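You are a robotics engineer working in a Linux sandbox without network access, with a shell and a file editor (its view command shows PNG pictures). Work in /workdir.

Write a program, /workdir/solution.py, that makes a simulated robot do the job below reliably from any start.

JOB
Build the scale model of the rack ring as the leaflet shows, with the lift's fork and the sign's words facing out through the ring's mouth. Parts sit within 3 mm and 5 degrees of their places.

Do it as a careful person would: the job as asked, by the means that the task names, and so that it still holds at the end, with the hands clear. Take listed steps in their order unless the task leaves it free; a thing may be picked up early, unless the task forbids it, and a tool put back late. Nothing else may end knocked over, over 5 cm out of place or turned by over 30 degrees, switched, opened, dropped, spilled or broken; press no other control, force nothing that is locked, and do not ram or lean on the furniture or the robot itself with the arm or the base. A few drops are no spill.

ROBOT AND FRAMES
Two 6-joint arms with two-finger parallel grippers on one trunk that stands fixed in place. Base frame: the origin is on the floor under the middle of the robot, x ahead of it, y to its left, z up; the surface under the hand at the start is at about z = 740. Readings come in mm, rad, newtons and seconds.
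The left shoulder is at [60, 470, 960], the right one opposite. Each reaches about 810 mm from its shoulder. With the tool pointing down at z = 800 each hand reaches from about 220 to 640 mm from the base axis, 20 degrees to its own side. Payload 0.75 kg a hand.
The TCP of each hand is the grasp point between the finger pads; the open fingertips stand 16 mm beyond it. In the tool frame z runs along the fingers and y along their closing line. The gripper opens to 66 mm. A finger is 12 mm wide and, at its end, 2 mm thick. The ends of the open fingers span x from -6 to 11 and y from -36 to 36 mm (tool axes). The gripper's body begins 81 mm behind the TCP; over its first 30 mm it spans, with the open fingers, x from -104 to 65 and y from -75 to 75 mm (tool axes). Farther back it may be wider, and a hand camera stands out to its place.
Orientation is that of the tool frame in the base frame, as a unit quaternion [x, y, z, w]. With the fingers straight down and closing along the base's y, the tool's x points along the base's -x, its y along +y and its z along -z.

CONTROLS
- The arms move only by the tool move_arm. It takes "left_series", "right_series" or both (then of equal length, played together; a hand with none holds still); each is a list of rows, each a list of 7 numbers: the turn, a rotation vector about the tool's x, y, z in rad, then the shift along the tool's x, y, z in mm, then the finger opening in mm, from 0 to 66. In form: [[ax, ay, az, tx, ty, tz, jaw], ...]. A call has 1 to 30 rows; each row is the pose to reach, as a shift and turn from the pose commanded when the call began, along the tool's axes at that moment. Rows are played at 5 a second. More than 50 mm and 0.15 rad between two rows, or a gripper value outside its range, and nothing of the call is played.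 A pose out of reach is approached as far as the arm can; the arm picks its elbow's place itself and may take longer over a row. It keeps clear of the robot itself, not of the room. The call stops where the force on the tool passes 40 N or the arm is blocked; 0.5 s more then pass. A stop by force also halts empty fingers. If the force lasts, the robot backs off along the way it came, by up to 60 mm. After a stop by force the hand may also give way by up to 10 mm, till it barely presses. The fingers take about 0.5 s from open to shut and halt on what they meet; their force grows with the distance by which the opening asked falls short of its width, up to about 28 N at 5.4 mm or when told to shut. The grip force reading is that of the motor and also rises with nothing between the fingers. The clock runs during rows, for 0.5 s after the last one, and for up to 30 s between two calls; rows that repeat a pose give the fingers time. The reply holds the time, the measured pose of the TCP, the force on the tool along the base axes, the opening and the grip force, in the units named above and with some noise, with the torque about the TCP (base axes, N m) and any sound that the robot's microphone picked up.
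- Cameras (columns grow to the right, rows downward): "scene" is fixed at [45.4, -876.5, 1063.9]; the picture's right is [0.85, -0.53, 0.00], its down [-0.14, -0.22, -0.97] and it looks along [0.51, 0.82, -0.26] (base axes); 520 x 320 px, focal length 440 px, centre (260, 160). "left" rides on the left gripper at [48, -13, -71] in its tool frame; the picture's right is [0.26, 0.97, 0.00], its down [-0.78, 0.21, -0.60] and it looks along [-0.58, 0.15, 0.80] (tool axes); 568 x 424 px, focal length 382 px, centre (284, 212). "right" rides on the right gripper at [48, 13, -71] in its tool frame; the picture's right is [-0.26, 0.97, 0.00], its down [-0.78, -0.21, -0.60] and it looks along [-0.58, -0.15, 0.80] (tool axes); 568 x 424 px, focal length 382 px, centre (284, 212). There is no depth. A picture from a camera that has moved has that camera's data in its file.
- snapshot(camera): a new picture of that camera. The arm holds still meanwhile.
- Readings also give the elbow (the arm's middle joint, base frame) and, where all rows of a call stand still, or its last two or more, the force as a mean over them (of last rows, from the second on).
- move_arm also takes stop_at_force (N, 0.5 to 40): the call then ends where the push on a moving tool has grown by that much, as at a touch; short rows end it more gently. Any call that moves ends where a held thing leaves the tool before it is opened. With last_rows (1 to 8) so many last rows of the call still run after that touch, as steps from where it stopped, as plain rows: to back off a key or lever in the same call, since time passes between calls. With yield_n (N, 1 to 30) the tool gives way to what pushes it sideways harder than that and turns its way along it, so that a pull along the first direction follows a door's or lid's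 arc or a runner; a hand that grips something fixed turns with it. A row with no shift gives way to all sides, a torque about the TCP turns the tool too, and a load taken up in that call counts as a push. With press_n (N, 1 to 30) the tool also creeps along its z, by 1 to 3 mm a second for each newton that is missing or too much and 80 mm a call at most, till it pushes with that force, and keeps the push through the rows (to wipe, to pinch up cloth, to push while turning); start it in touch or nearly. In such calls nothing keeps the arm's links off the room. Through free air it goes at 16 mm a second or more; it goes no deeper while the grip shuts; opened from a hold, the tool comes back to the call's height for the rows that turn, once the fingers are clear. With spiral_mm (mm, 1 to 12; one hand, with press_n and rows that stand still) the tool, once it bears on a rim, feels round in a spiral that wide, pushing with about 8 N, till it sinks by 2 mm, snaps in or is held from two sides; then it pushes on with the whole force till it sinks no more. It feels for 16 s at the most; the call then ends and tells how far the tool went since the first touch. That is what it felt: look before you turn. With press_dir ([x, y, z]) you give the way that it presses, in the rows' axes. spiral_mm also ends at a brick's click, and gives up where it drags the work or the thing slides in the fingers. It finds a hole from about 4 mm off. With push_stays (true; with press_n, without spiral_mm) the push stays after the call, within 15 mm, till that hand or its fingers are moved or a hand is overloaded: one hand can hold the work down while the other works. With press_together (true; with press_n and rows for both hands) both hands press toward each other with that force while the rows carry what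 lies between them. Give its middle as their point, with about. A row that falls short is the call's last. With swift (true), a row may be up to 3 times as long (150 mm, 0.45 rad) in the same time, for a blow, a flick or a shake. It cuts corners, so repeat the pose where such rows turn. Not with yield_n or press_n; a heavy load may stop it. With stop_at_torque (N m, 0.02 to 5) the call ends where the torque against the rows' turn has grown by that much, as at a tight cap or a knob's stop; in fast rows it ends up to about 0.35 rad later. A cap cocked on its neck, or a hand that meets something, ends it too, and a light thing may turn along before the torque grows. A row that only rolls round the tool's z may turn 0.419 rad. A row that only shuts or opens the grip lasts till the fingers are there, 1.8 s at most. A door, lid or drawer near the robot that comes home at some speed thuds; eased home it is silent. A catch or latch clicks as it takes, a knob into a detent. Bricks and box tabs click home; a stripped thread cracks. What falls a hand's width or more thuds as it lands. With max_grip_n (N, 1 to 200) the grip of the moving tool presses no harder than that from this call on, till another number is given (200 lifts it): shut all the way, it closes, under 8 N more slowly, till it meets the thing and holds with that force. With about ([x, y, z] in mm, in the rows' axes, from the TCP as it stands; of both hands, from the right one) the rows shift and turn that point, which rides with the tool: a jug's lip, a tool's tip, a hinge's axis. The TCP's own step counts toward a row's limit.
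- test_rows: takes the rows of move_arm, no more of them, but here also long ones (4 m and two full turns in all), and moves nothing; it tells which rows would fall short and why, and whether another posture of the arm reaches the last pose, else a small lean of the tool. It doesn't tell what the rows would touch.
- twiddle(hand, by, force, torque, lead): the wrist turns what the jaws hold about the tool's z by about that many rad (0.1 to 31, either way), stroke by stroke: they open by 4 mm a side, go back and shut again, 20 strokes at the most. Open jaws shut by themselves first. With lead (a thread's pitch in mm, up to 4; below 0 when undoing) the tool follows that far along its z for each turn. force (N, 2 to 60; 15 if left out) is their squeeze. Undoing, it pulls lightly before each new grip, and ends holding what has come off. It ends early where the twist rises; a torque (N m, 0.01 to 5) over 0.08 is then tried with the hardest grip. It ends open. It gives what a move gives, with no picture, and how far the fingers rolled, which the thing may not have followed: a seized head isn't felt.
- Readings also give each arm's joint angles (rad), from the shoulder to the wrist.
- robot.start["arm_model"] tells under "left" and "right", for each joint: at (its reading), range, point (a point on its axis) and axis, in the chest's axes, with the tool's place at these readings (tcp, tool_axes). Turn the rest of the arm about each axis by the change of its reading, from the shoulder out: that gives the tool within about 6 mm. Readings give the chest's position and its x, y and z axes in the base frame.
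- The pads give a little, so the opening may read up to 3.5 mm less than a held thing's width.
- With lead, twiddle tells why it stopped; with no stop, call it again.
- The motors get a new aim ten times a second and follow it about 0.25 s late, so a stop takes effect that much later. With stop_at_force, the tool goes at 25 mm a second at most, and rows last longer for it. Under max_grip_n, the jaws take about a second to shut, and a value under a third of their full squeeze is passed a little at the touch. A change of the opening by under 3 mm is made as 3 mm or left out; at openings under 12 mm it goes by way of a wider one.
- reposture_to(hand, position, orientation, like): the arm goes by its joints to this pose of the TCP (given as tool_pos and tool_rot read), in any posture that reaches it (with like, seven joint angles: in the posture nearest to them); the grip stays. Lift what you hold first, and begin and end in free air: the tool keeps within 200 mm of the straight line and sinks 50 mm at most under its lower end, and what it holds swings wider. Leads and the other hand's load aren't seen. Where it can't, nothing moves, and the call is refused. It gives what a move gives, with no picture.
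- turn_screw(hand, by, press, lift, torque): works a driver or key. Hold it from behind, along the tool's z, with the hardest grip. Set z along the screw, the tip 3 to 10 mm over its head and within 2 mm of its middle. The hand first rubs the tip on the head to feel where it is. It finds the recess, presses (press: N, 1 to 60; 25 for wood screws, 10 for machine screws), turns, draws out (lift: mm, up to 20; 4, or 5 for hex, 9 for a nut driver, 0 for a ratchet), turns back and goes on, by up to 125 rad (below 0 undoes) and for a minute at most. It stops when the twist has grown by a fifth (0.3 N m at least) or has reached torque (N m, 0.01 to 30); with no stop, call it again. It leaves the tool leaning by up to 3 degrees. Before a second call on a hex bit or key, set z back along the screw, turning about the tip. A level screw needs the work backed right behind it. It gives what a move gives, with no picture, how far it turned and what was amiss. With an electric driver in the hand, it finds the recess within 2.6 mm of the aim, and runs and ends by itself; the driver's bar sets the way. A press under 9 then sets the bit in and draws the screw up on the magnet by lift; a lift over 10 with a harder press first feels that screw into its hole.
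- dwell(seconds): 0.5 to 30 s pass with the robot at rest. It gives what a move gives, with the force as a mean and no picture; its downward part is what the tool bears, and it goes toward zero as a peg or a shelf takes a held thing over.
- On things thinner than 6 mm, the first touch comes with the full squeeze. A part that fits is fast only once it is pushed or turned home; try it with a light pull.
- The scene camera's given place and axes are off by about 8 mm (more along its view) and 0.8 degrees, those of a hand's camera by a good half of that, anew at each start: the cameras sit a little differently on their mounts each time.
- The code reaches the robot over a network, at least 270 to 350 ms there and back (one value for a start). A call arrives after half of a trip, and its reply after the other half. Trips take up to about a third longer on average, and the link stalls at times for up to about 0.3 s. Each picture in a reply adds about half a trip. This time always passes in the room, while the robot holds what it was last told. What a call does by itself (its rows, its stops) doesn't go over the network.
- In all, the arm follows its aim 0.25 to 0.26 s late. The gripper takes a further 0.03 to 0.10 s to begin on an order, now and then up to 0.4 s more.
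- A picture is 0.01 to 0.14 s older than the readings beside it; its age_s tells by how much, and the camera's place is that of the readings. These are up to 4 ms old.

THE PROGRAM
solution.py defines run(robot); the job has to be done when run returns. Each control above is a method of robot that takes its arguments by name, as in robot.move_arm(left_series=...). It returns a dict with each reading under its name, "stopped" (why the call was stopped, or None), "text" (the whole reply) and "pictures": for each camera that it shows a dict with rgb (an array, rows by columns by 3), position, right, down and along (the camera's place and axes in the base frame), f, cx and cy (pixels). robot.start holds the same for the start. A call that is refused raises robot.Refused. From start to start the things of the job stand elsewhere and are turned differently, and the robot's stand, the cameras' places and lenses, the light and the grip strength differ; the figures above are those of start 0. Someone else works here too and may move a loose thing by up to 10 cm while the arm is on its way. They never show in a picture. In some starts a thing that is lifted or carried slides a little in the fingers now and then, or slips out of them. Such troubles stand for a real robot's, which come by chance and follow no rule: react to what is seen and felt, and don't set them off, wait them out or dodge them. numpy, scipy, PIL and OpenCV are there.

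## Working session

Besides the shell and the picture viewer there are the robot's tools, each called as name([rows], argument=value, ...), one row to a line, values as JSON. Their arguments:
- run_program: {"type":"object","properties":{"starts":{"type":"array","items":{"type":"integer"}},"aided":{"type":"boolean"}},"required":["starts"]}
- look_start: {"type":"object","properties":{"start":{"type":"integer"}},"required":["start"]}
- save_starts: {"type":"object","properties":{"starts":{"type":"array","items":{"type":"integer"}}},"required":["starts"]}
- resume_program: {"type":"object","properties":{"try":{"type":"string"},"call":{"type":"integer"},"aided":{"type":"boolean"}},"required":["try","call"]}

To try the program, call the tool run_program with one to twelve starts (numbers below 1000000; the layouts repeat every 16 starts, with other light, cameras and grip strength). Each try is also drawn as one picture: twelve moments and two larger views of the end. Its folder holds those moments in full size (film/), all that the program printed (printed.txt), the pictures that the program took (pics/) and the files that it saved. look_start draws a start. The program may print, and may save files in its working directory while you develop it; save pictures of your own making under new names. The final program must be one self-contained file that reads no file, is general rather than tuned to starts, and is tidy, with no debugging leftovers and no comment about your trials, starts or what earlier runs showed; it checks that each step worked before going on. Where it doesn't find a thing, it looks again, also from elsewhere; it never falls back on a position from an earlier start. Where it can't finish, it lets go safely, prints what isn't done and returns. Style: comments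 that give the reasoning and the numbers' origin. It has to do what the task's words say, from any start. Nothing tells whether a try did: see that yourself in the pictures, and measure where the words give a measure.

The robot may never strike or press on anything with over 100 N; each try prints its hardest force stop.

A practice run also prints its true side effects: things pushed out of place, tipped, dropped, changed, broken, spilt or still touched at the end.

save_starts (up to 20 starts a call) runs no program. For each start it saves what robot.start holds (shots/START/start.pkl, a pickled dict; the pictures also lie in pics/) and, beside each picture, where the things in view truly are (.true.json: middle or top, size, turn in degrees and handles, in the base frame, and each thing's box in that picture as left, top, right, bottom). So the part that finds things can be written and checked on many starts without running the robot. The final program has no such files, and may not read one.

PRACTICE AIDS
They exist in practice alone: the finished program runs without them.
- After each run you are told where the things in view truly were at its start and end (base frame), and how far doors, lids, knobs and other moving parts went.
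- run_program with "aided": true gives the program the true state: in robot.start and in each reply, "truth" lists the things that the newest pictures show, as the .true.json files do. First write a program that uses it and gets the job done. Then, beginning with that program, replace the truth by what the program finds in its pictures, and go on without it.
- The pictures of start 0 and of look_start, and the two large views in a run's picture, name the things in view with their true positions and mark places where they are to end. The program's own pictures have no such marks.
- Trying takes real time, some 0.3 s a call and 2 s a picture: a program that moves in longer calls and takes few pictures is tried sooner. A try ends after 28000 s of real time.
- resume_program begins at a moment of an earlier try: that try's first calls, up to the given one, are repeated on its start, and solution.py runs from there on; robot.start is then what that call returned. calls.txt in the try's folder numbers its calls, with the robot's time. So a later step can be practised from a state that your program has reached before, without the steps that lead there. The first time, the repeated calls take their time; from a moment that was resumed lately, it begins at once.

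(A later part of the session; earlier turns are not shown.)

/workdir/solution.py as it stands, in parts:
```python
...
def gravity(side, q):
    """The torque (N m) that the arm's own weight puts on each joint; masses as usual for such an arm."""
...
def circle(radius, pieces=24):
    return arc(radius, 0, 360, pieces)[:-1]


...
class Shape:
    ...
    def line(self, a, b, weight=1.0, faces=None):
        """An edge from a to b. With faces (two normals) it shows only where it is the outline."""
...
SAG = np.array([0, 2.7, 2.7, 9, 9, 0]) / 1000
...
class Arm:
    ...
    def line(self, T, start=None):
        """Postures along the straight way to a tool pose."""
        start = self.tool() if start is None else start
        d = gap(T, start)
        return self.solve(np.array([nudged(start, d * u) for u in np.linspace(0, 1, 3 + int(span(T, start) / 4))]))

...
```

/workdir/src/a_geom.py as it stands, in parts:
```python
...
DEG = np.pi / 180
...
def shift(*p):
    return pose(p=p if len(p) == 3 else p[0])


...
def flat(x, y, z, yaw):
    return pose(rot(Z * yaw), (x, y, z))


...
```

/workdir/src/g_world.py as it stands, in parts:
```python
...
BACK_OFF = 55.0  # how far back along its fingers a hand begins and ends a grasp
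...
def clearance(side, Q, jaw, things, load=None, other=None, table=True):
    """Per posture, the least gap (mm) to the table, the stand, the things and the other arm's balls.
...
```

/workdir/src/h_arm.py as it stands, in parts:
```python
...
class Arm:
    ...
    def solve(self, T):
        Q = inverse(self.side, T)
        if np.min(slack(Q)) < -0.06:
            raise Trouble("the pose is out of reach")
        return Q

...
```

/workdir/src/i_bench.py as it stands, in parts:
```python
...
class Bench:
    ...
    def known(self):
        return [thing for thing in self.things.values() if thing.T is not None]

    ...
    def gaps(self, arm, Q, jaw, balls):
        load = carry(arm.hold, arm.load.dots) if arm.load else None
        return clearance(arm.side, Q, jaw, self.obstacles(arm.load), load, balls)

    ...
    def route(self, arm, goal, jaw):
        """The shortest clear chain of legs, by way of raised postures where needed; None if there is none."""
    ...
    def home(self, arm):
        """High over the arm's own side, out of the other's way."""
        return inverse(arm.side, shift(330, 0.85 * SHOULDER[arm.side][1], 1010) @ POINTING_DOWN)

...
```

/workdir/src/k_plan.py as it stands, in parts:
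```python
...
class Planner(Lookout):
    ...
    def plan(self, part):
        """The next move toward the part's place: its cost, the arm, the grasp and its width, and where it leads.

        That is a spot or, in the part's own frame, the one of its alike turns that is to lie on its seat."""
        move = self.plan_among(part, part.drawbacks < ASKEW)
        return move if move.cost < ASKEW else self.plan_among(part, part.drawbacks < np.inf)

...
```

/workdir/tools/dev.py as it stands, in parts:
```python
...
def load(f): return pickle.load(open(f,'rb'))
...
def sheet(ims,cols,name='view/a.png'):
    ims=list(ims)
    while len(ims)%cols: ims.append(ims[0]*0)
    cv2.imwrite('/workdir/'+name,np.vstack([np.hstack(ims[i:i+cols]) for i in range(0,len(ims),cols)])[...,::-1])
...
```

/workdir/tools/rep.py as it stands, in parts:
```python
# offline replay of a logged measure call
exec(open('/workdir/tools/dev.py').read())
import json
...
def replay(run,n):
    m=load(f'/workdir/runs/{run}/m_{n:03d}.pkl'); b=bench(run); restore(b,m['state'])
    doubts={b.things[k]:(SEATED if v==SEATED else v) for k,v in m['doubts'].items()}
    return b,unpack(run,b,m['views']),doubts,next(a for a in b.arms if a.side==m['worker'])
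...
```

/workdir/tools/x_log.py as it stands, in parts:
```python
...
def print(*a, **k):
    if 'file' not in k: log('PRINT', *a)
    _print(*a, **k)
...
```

```bash
cd /workdir && for f in $(ls runs/016_start4/pics/*_left.json | tail -14 | head -9); do echo $f $(cat $f | cut -c1-150); done; cat tools/x_fric.py tools/x_servo.py; ls runs/007_start6 runs/008_start6 runs/009_start6 runs/010_start6 runs/011_start6 runs/012_start6 | grep -v png
```

```text
runs/016_start4/pics/262_left.json {"position": [293.5, 74.4, 911.3], "right": [0.4331, -0.0483, 0.9], "down": [-0.7064, -0.6385, 0.3057], "along": [0.5598, -0.7682, -0.3107], "f": 381.
runs/016_start4/pics/264_left.json {"position": [293.5, 74.3, 911.3], "right": [0.4329, -0.0482, 0.9001], "down": [-0.7066, -0.6383, 0.3056], "along": [0.5598, -0.7683, -0.3104], "f": 3
runs/016_start4/pics/268_left.json {"position": [256.7, 45.5, 922.1], "right": [0.6986, 0.5042, 0.5076], "down": [-0.164, -0.5779, 0.7995], "along": [0.6965, -0.6417, -0.3211], "f": 381
runs/016_start4/pics/270_left.json {"position": [256.8, 45.4, 922.4], "right": [0.6984, 0.5048, 0.5073], "down": [-0.164, -0.5772, 0.8], "along": [0.6967, -0.6419, -0.3203], "f": 381.9,
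runs/016_start4/pics/275_left.json {"position": [400.6, 135.4, 1027.4], "right": [0.8931, 0.3401, -0.2945], "down": [0.438, -0.5076, 0.7419], "along": [0.1028, -0.7916, -0.6022], "f": 3
runs/016_start4/pics/277_left.json {"position": [400.7, 135.4, 1027.5], "right": [0.8931, 0.34, -0.2944], "down": [0.4379, -0.5074, 0.7421], "along": [0.1029, -0.7917, -0.6021], "f": 38
runs/016_start4/pics/281_left.json {"position": [454.9, 142.5, 928.5], "right": [0.7273, 0.1486, -0.6701], "down": [0.6788, -0.3, 0.6703], "along": [-0.1014, -0.9423, -0.319], "f": 381.
runs/016_start4/pics/283_left.json {"position": [455.0, 142.5, 928.5], "right": [0.7273, 0.1485, -0.67], "down": [0.6787, -0.2998, 0.6704], "along": [-0.1013, -0.9424, -0.3189], "f": 38
runs/016_start4/pics/287_left.json {"position": [322.1, 83.5, 981.2], "right": [0.7458, 0.6128, -0.2613], "down": [0.5072, -0.2682, 0.819], "along": [0.4317, -0.7434, -0.5109], "f": 381


import pickle
def run(robot):
    LOG=[]; cmd={}
    def repo(side,q):
        T=forward(side,q); r=robot.reposture_to(hand=side,position=T[:3,3].tolist(),orientation=Rotation.from_matrix(T[:3,:3]).as_quat().tolist(),like=[q[0],q[1],0.0,*q[2:]]); cmd[side]=q; return r
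    def rows(side,Q):
        M=inv(forward(side,cmd[side]))@forward(side,np.atleast_2d(Q)); return [[*map(float,rotvec(m[:3,:3])),*map(float,m[:3,3]),66.0] for m in M]
    def play(tag,**Q):
        r=robot.move_arm(**{s+'_series':rows(s,Q[s]) for s in Q})
        for s in Q: cmd[s]=np.atleast_2d(Q[s])[-1]
        LOG.append(dict(tag=tag,clock=r['clock'],**{s:(cmd[s]-q0[s],joints_read(s,r)-q0[s]) for s in q0})); return r
    down=pose(np.diag([-1.,1,-1]))
    q0={'left':inverse('left',shift(450,120,930)@turn(np.array([-0.3,-0.3,0]))@down),'right':inverse('right',shift(380,-330,960)@down)}
    for s in q0: r=repo(s,q0[s])
    e=np.eye(6)*1e-3; T=forward('right',q0['right'])
    for k in range(36): play('q6|z',left=q0['left']+e[5]*k,right=inverse('right',shift(0,0,-k)@T))
    for k in range(36): play('q5|x',left=q0['left']+e[5]*35+e[4]*k,right=inverse('right',shift(k*0.5,0,-35)@T))
    for k in range(6):
        play('out',left=q0['left']+np.linspace(0,1,4)[:,None]*np.array([1,0.2,0.2,1,1,1])*0.03,right=q0['right']+np.array([0.5,1,1,1])[:,None]*np.array([1,-1,-1,1,1,1])*0.03)
        play('back',left=q0['left']+np.linspace(1,0,4)[:,None]*np.array([1,0.2,0.2,1,1,1])*0.03,right=q0['right']+np.linspace(1,0,4)[:,None]*np.array([1,-1,-1,1,1,1])*0.03)
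    pickle.dump((q0,LOG),open('fric.pkl','wb'))


import pickle
def run(robot):
    np.set_printoptions(precision=1,suppress=True,linewidth=200)
    down=pose(np.diag([-1.,1,-1])); u=np.r_[[1000]*3,1,1,1]
    for side,poses in (('right',[shift(380,-230,900)@down, shift(420,-60,950)@turn(np.array([0.5,-0.3,0]))@down, shift(560,-200,930)@turn(np.array([0.3,-0.6,0]))@down]),):
        a=Arm(robot,side); a.rest()
        for T in poses:
            a.play(timed(side,np.linspace(a.posture(),a.solve(T),40),38))
            for k in range(8):
                side_step=np.array([1.5,0,0])*(k>=4)
                top=shift(0,0,9)@shift(side_step)@T
                Q=np.r_[a.solve(np.array([top,top])),timed(side,a.line(shift(0,0,4)@T,top),2.5)]
                a.play(Q); e=[gap(a.tool(),shift(0,0,4)@T)*u]
                for h in (2,0):
                    a.slide((shift(0,0,h)@T)[:3,3]-a.tool()[:3,3]); e.append(gap(a.tool(),shift(0,0,h)@T)*u)
                print(*e,(a.read-a.aim-a.sag(a.read))*1000)
            print()
runs/007_start6:
calls.txt
film
pics
printed.txt
solution.py

runs/008_start6:
calls.txt
film
fric.pkl
pics
printed.txt
solution.py

runs/009_start6:
calls.txt
film
fric.pkl
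pics
printed.txt
solution.py

runs/010_start6:
calls.txt
film
pics
printed.txt
solution.py

runs/011_start6:
calls.txt
film
fric.pkl
pics
printed.txt
solution.py

runs/012_start6:
calls.txt
film
pics
printed.txt
solution.py
```

```bash
cd /workdir && python - <<'EOF'
import glob,json,os,numpy as np
fs=sorted(glob.glob('runs/016_start4/pics/*_left.json'),key=lambda f:int(os.path.basename(f).split('_')[0]))
for f in fs[15:27]:
    j=json.load(open(f)); print(os.path.basename(f),j['position'],j['along'],j['right'])
EOF
python tools/rep.py 016_start4 20 21 22 23
```

```text
179_left.json [285.6, 128.8, 883.4] [0.4427, -0.8064, -0.392] [0.8034, 0.1627, 0.5727]
183_left.json [285.6, 128.4, 883.4] [0.4423, -0.8068, -0.3916] [0.8035, 0.1625, 0.5726]
197_left.json [285.4, 127.4, 882.9] [0.4408, -0.808, -0.3909] [0.8039, 0.1617, 0.5723]
202_left.json [285.3, 127.2, 882.8] [0.4404, -0.8082, -0.3909] [0.8041, 0.1614, 0.5722]
219_left.json [259.4, 108.5, 895.6] [0.5754, -0.7915, -0.2066] [0.767, 0.4342, 0.4726]
222_left.json [259.4, 108.7, 895.5] [0.5754, -0.7913, -0.2071] [0.767, 0.4341, 0.4726]
225_left.json [259.1, 109.2, 895.1] [0.5755, -0.7908, -0.2083] [0.7672, 0.4338, 0.4725]
244_left.json [259.6, 110.4, 893.2] [0.5767, -0.7887, -0.2133] [0.7675, 0.4333, 0.4725]
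248_left.json [259.7, 110.6, 892.9] [0.5769, -0.7883, -0.214] [0.7675, 0.4333, 0.4725]
262_left.json [293.5, 74.4, 911.3] [0.5598, -0.7682, -0.3107] [0.4331, -0.0483, 0.9]
264_left.json [293.5, 74.3, 911.3] [0.5598, -0.7683, -0.3104] [0.4329, -0.0482, 0.9001]
268_left.json [256.7, 45.5, 922.1] [0.6965, -0.6417, -0.3211] [0.6986, 0.5042, 0.5076]
```

View /workdir/view/a.png

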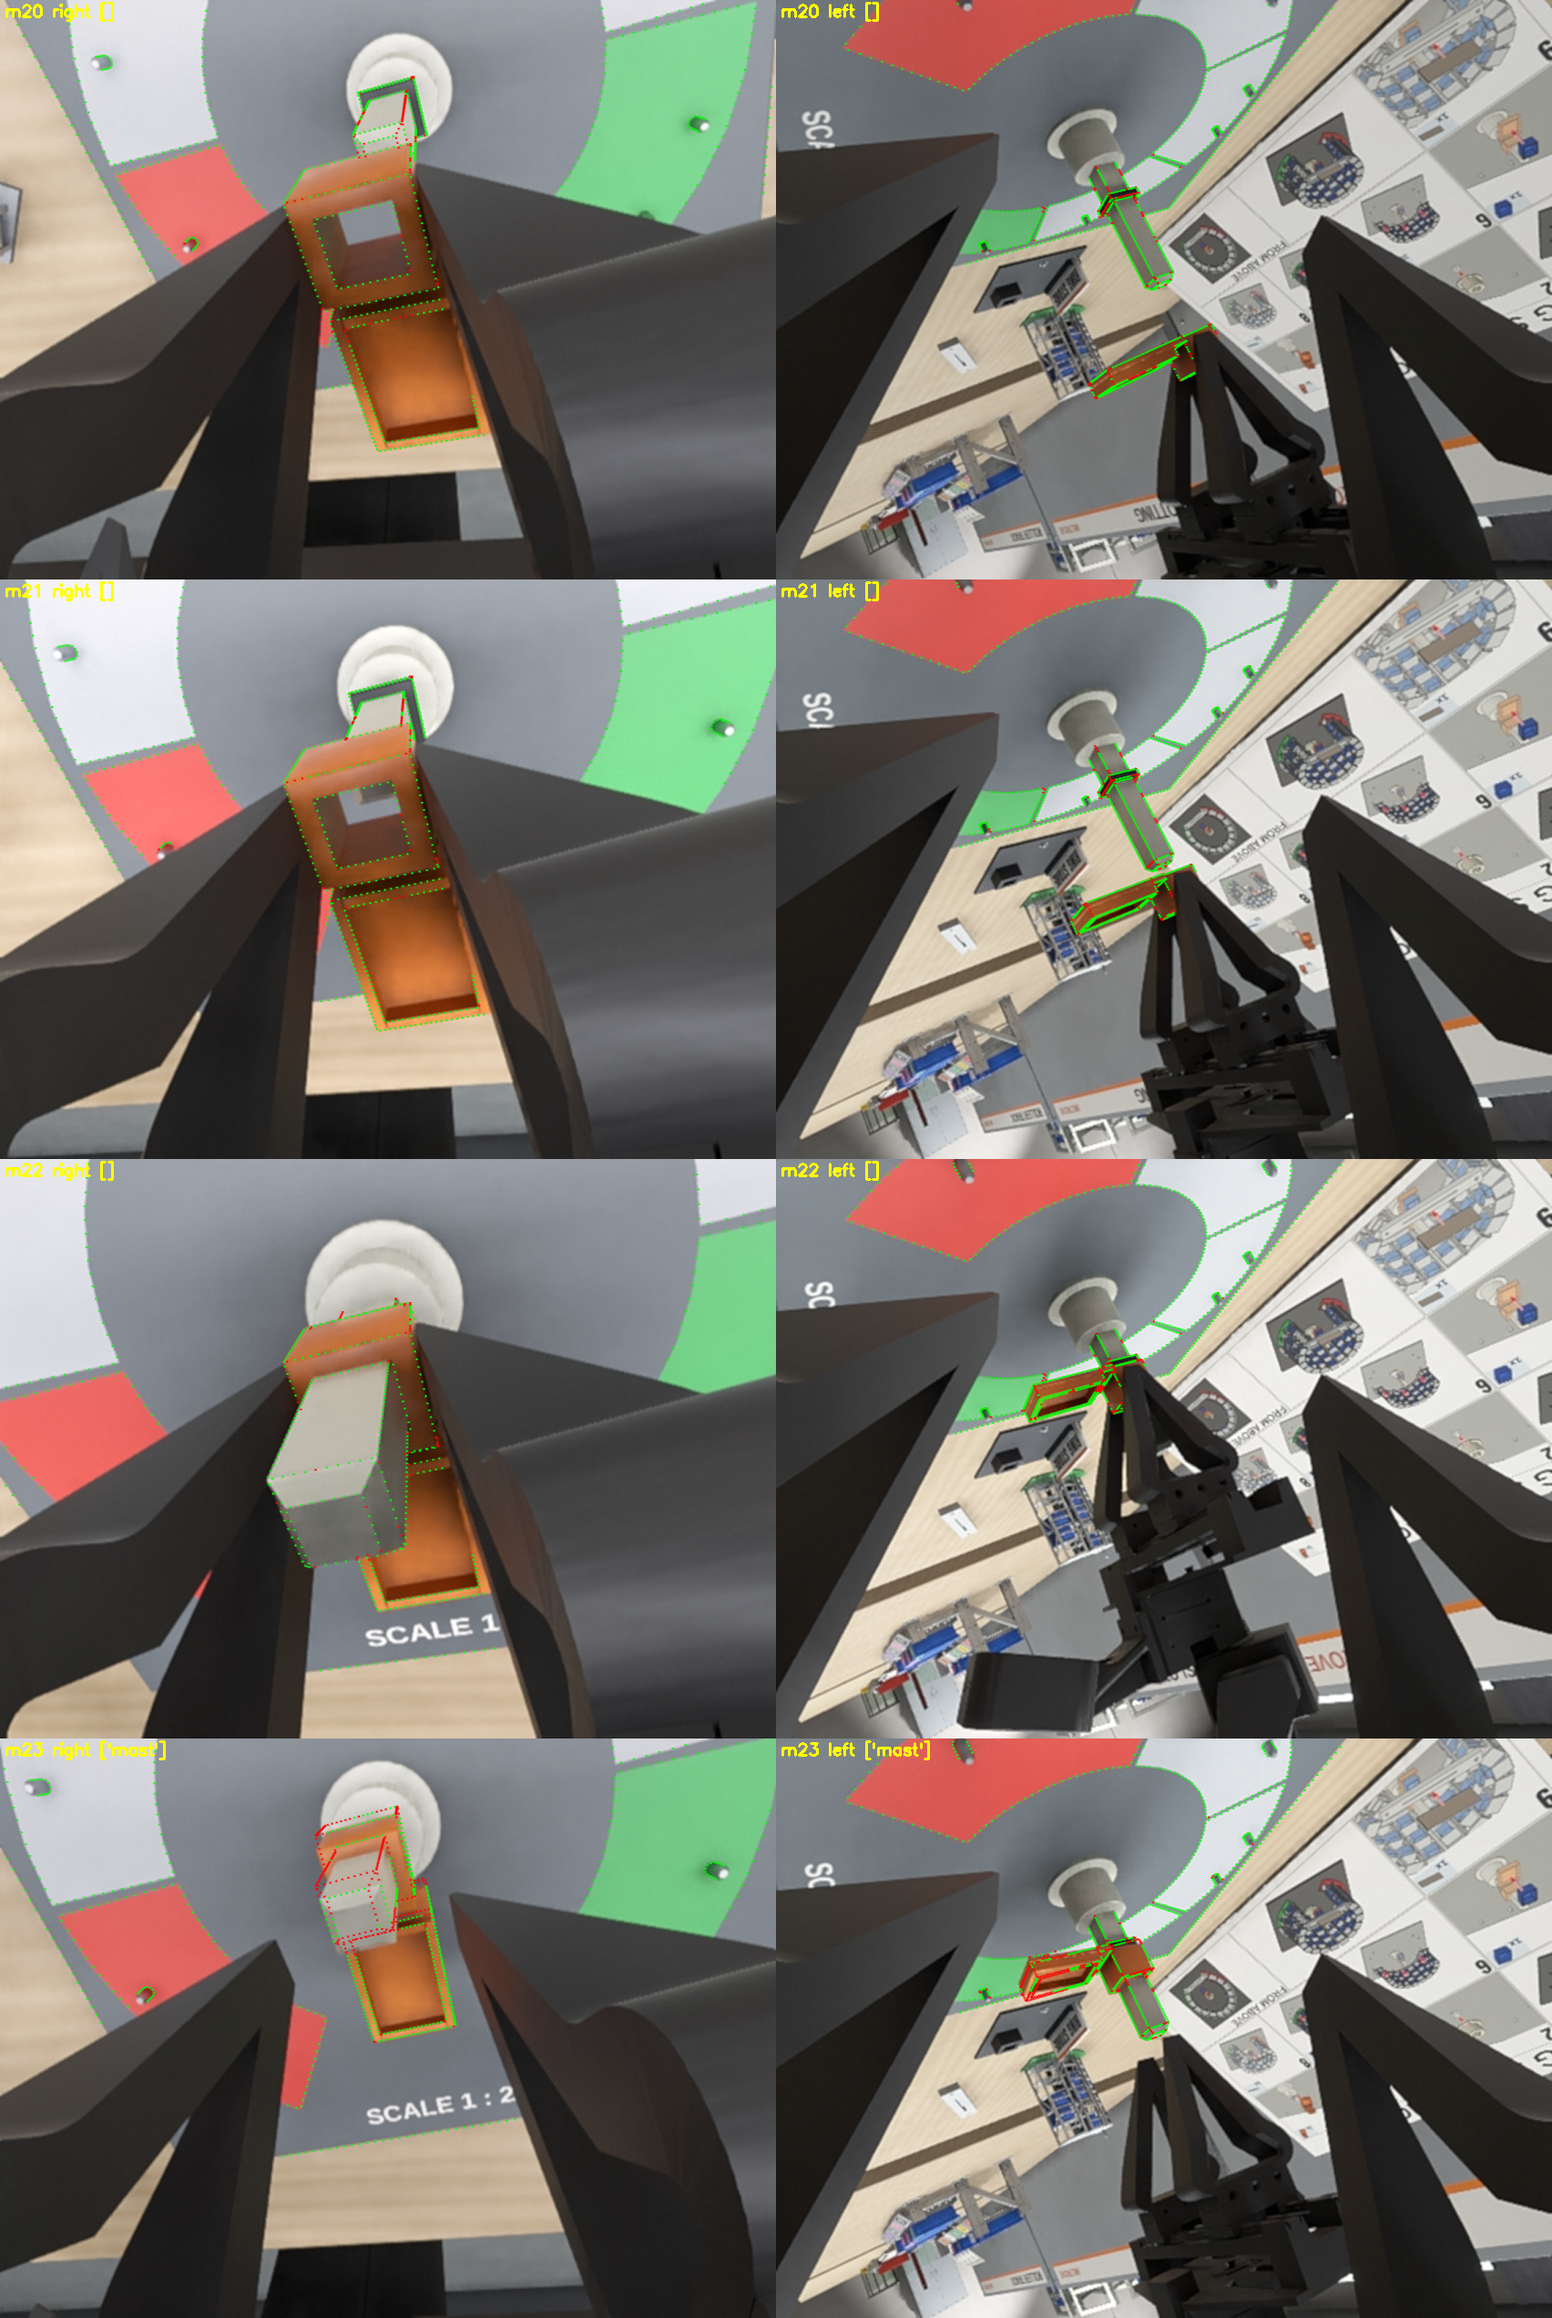

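```bash
cd /workdir && cat > /tmp/t17.py <<'EOF'
exec(open('/workdir/tools/dev.py').read())
np.set_printoptions(precision=1,suppress=True,linewidth=200)
def plot(series,W=520,H=240,title=''):
    im=np.full((H,W,3),255,np.uint8); ys=np.concatenate([s for s in series]); lo,hi=ys.min()-1,ys.max()+1
    cols=[(255,0,0),(0,160,0),(0,0,255),(200,150,0),(200,0,200),(0,170,170)]
    for v in range(int(lo//5)*5,int(hi)+1,5):
        y=int((hi-v)/(hi-lo)*(H-1)); cv2.line(im,(0,y),(W,y),(225,225,225) if v else (120,120,120),1); cv2.putText(im,str(v),(0,y),0,0.3,(0,0,0))
    for s,c in zip(series,cols):
        pts=np.c_[20+np.arange(len(s))*(W-25)/max(len(s)-1,1),(hi-s)/(hi-lo)*(H-1)].astype(np.int32); cv2.polylines(im,[pts],False,c,1,cv2.LINE_AA)
        for p in pts: cv2.circle(im,tuple(p.tolist()),1,c,-1)
    cv2.putText(im,title,(30,12),0,0.4,(0,0,0)); return im
ims=[]
for r in ('008','009','011'):
    q0,L=load(f'runs/{r}_start6/fric.pkl'); print(r,[(t,len(list(g))) for t,g in itertools.groupby(l['tag'] for l in L)][:14])
    for s in ('left','right'):
        lag=np.array([(l[s][1]-l[s][0]-SAG*gravity(s,q0[s]+l[s][1]))*1000 for l in L]); ims.append(plot(list(lag.T),title=r+s+' lag: q1 red q2 green q3 blue q4 ochre q5 magenta q6 cyan',W=700))
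sheet(ims,2)
EOF
python /tmp/t17.py; grep -A14 "def run(robot)" runs/008_start6/solution.py | tail -3;  tail -12 runs/008_start6/solution.py | cut -c1-220; tail -8 runs/009_start6/solution.py | cut -c1-220
```

```text
008 [('ramp', 1), ('hold', 5), ('ramp', 1), ('hold', 5), ('ramp', 1), ('hold', 5), ('ramp', 1), ('hold', 5), ('stair', 41), ('ramp', 2), ('dither1_28', 1), ('hold', 1), ('ramp', 2), ('dither2_28', 1)]
009 [('dither', 1), ('q1_0.001', 8), ('q1_0.1', 8), ('q1_0.5', 8), ('q1_2', 8), ('q6_2', 8), ('q1_2slow', 8), ('q1_2rep', 8), ('outback', 8), ('q5stair', 20)]
011 [('q6|z', 36), ('q5|x', 36), ('out', 1), ('back', 1), ('out', 1), ('back', 1), ('out', 1), ('back', 1), ('out', 1), ('back', 1), ('out', 1), ('back', 1), ('out', 1), ('back', 1)]
    for s in q0: r=repo(s,q0[s]); print(r['text'][:200])
    one=np.ones(6)*1e-3
    for a,b in ((0,60),(60,0),(0,-60),(-60,0)):
        play('ramp',np.linspace(0,start,6)[1:,None]*one); play('ramp',np.linspace(start,0,6)[1:,None]*one)
        k=np.arange(n); amp=(1-k/n)*np.where((k//half)%2,1,-1)*np.sign(start)
        play(f'dither{half}_{n}',np.r_[amp,0][:,None]*np.array([14,22,-22,14,14,18])*1e-3); play('hold',0*one)
    pickle.dump((q0,LOG),open('fric.pkl','wb'))
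    # where does the robot refuse to go?
    def probe(side,T):
        M=inv(forward(side,cmd[side]))@T
        return robot.test_rows(**{side+'_series':[[*map(float,rotvec(M[:3,:3])),*map(float,M[:3,3]),66.0]]})['text']
    for p in ((200,-250,800),(150,-250,900),(120,-200,870),(120,-470,900),(290,30,890),(700,-470,900),(450,100,930),(300,-700,800)):
        print(p,probe('right',shift(p)@down))
    T=forward('right',cmd['right'])
    r=robot.move_arm(right_series=[[0,0,0,-45.0*k,0,0,66] for k in range(1,9)]); print(r['stopped'],'|',r['text'])
        for k in range(8): play(f'q1_{size}',e[0]*size*(k%2==0))
    for k in range(8): play('q6_2',e[5]*2*(k%2==0))
    for k in range(8): play('q1_2slow',np.linspace(k%2,1-k%2,7)[1:,None]*e[0]*2)
    for k in range(8): play('q1_2rep',np.tile(e[0]*2*(k%2==0),(4,1)))
    for k in range(8): play('outback',np.array([e[0]*2,e[0]*0]))
    for k in range(8): play('q5stair',e[4]*2*k)
    for k in range(12): play('q5stair',e[4]*2*(7-k))
    pickle.dump((q0,LOG),open('fric.pkl','wb'))
```

View /workdir/view/a.png

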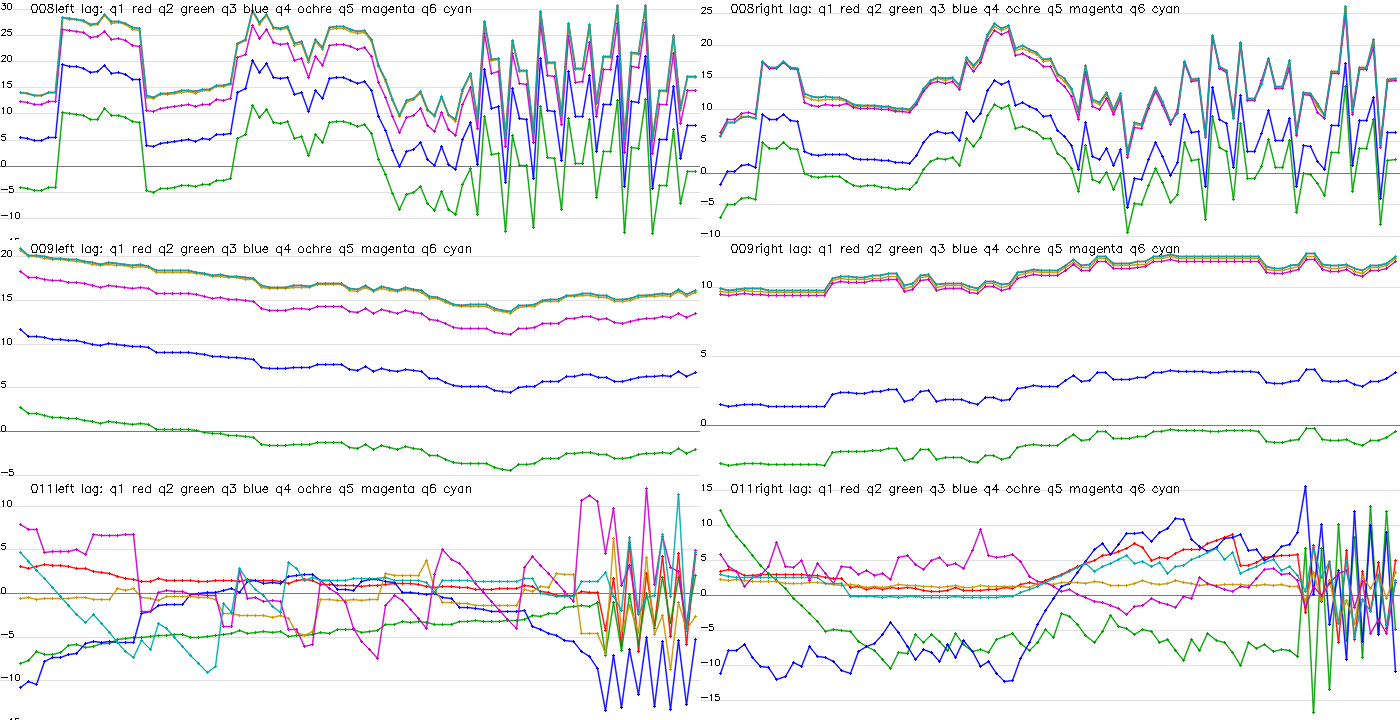

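```bash
cd /workdir && cat > /tmp/t18.py <<'EOF'
exec(open('/workdir/tools/rep.py').read())
b,views,doubts,w=replay('016_start9',16)
f=b.things['fork']; f.T=flat(687.37,-358.88,739.5,134*DEG)
for a in b.arms: a.read=b.home(a); a.jaw=a.width=66
m=b.plan(f); print(m.cost,m.grasp)
arm=m.arm; goal=arm.solve(f.T@m.grasp@shift(-BACK_OFF*Z))
for jaw in (32,66):
    print(jaw,b.gaps(arm,goal[None],jaw,None),{t.name:clearance(arm.side,goal,jaw,[t],table=False).round(1)[0] for t in b.known()}, b.route(arm,goal,jaw) is not None)
EOF
python /tmp/t18.py
```

```text
5.1650657521259715 [[ 0.61  0.   -0.79  6.6 ]
 [ 0.   -1.   -0.   22.1 ]
 [-0.79  0.   -0.61 25.93]
 [ 0.    0.    0.    1.  ]]
32 [21.21] {'board': np.float64(60.0), 'leaflet': np.float64(21.2), 'holder': np.float64(42.4), 'pedestal': np.float64(60.0), 'mast': np.float64(60.0), 'fork': np.float64(30.3), 'bin': np.float64(60.0), 'red-footed rack section': np.float64(60.0), 'green-footed rack section': np.float64(23.7), 'plain rack section 1': np.float64(60.0), 'plain rack section 2': np.float64(60.0), 'plain rack section 3': np.float64(60.0), 'tie beam': np.float64(60.0), 'sign': np.float64(43.9)} False
66 [12.08] {'board': np.float64(60.0), 'leaflet': np.float64(21.2), 'holder': np.float64(42.4), 'pedestal': np.float64(60.0), 'mast': np.float64(60.0), 'fork': np.float64(30.3), 'bin': np.float64(60.0), 'red-footed rack section': np.float64(60.0), 'green-footed rack section': np.float64(12.1), 'plain rack section 1': np.float64(60.0), 'plain rack section 2': np.float64(60.0), 'plain rack section 3': np.float64(60.0), 'tie beam': np.float64(60.0), 'sign': np.float64(45.1)} False
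```

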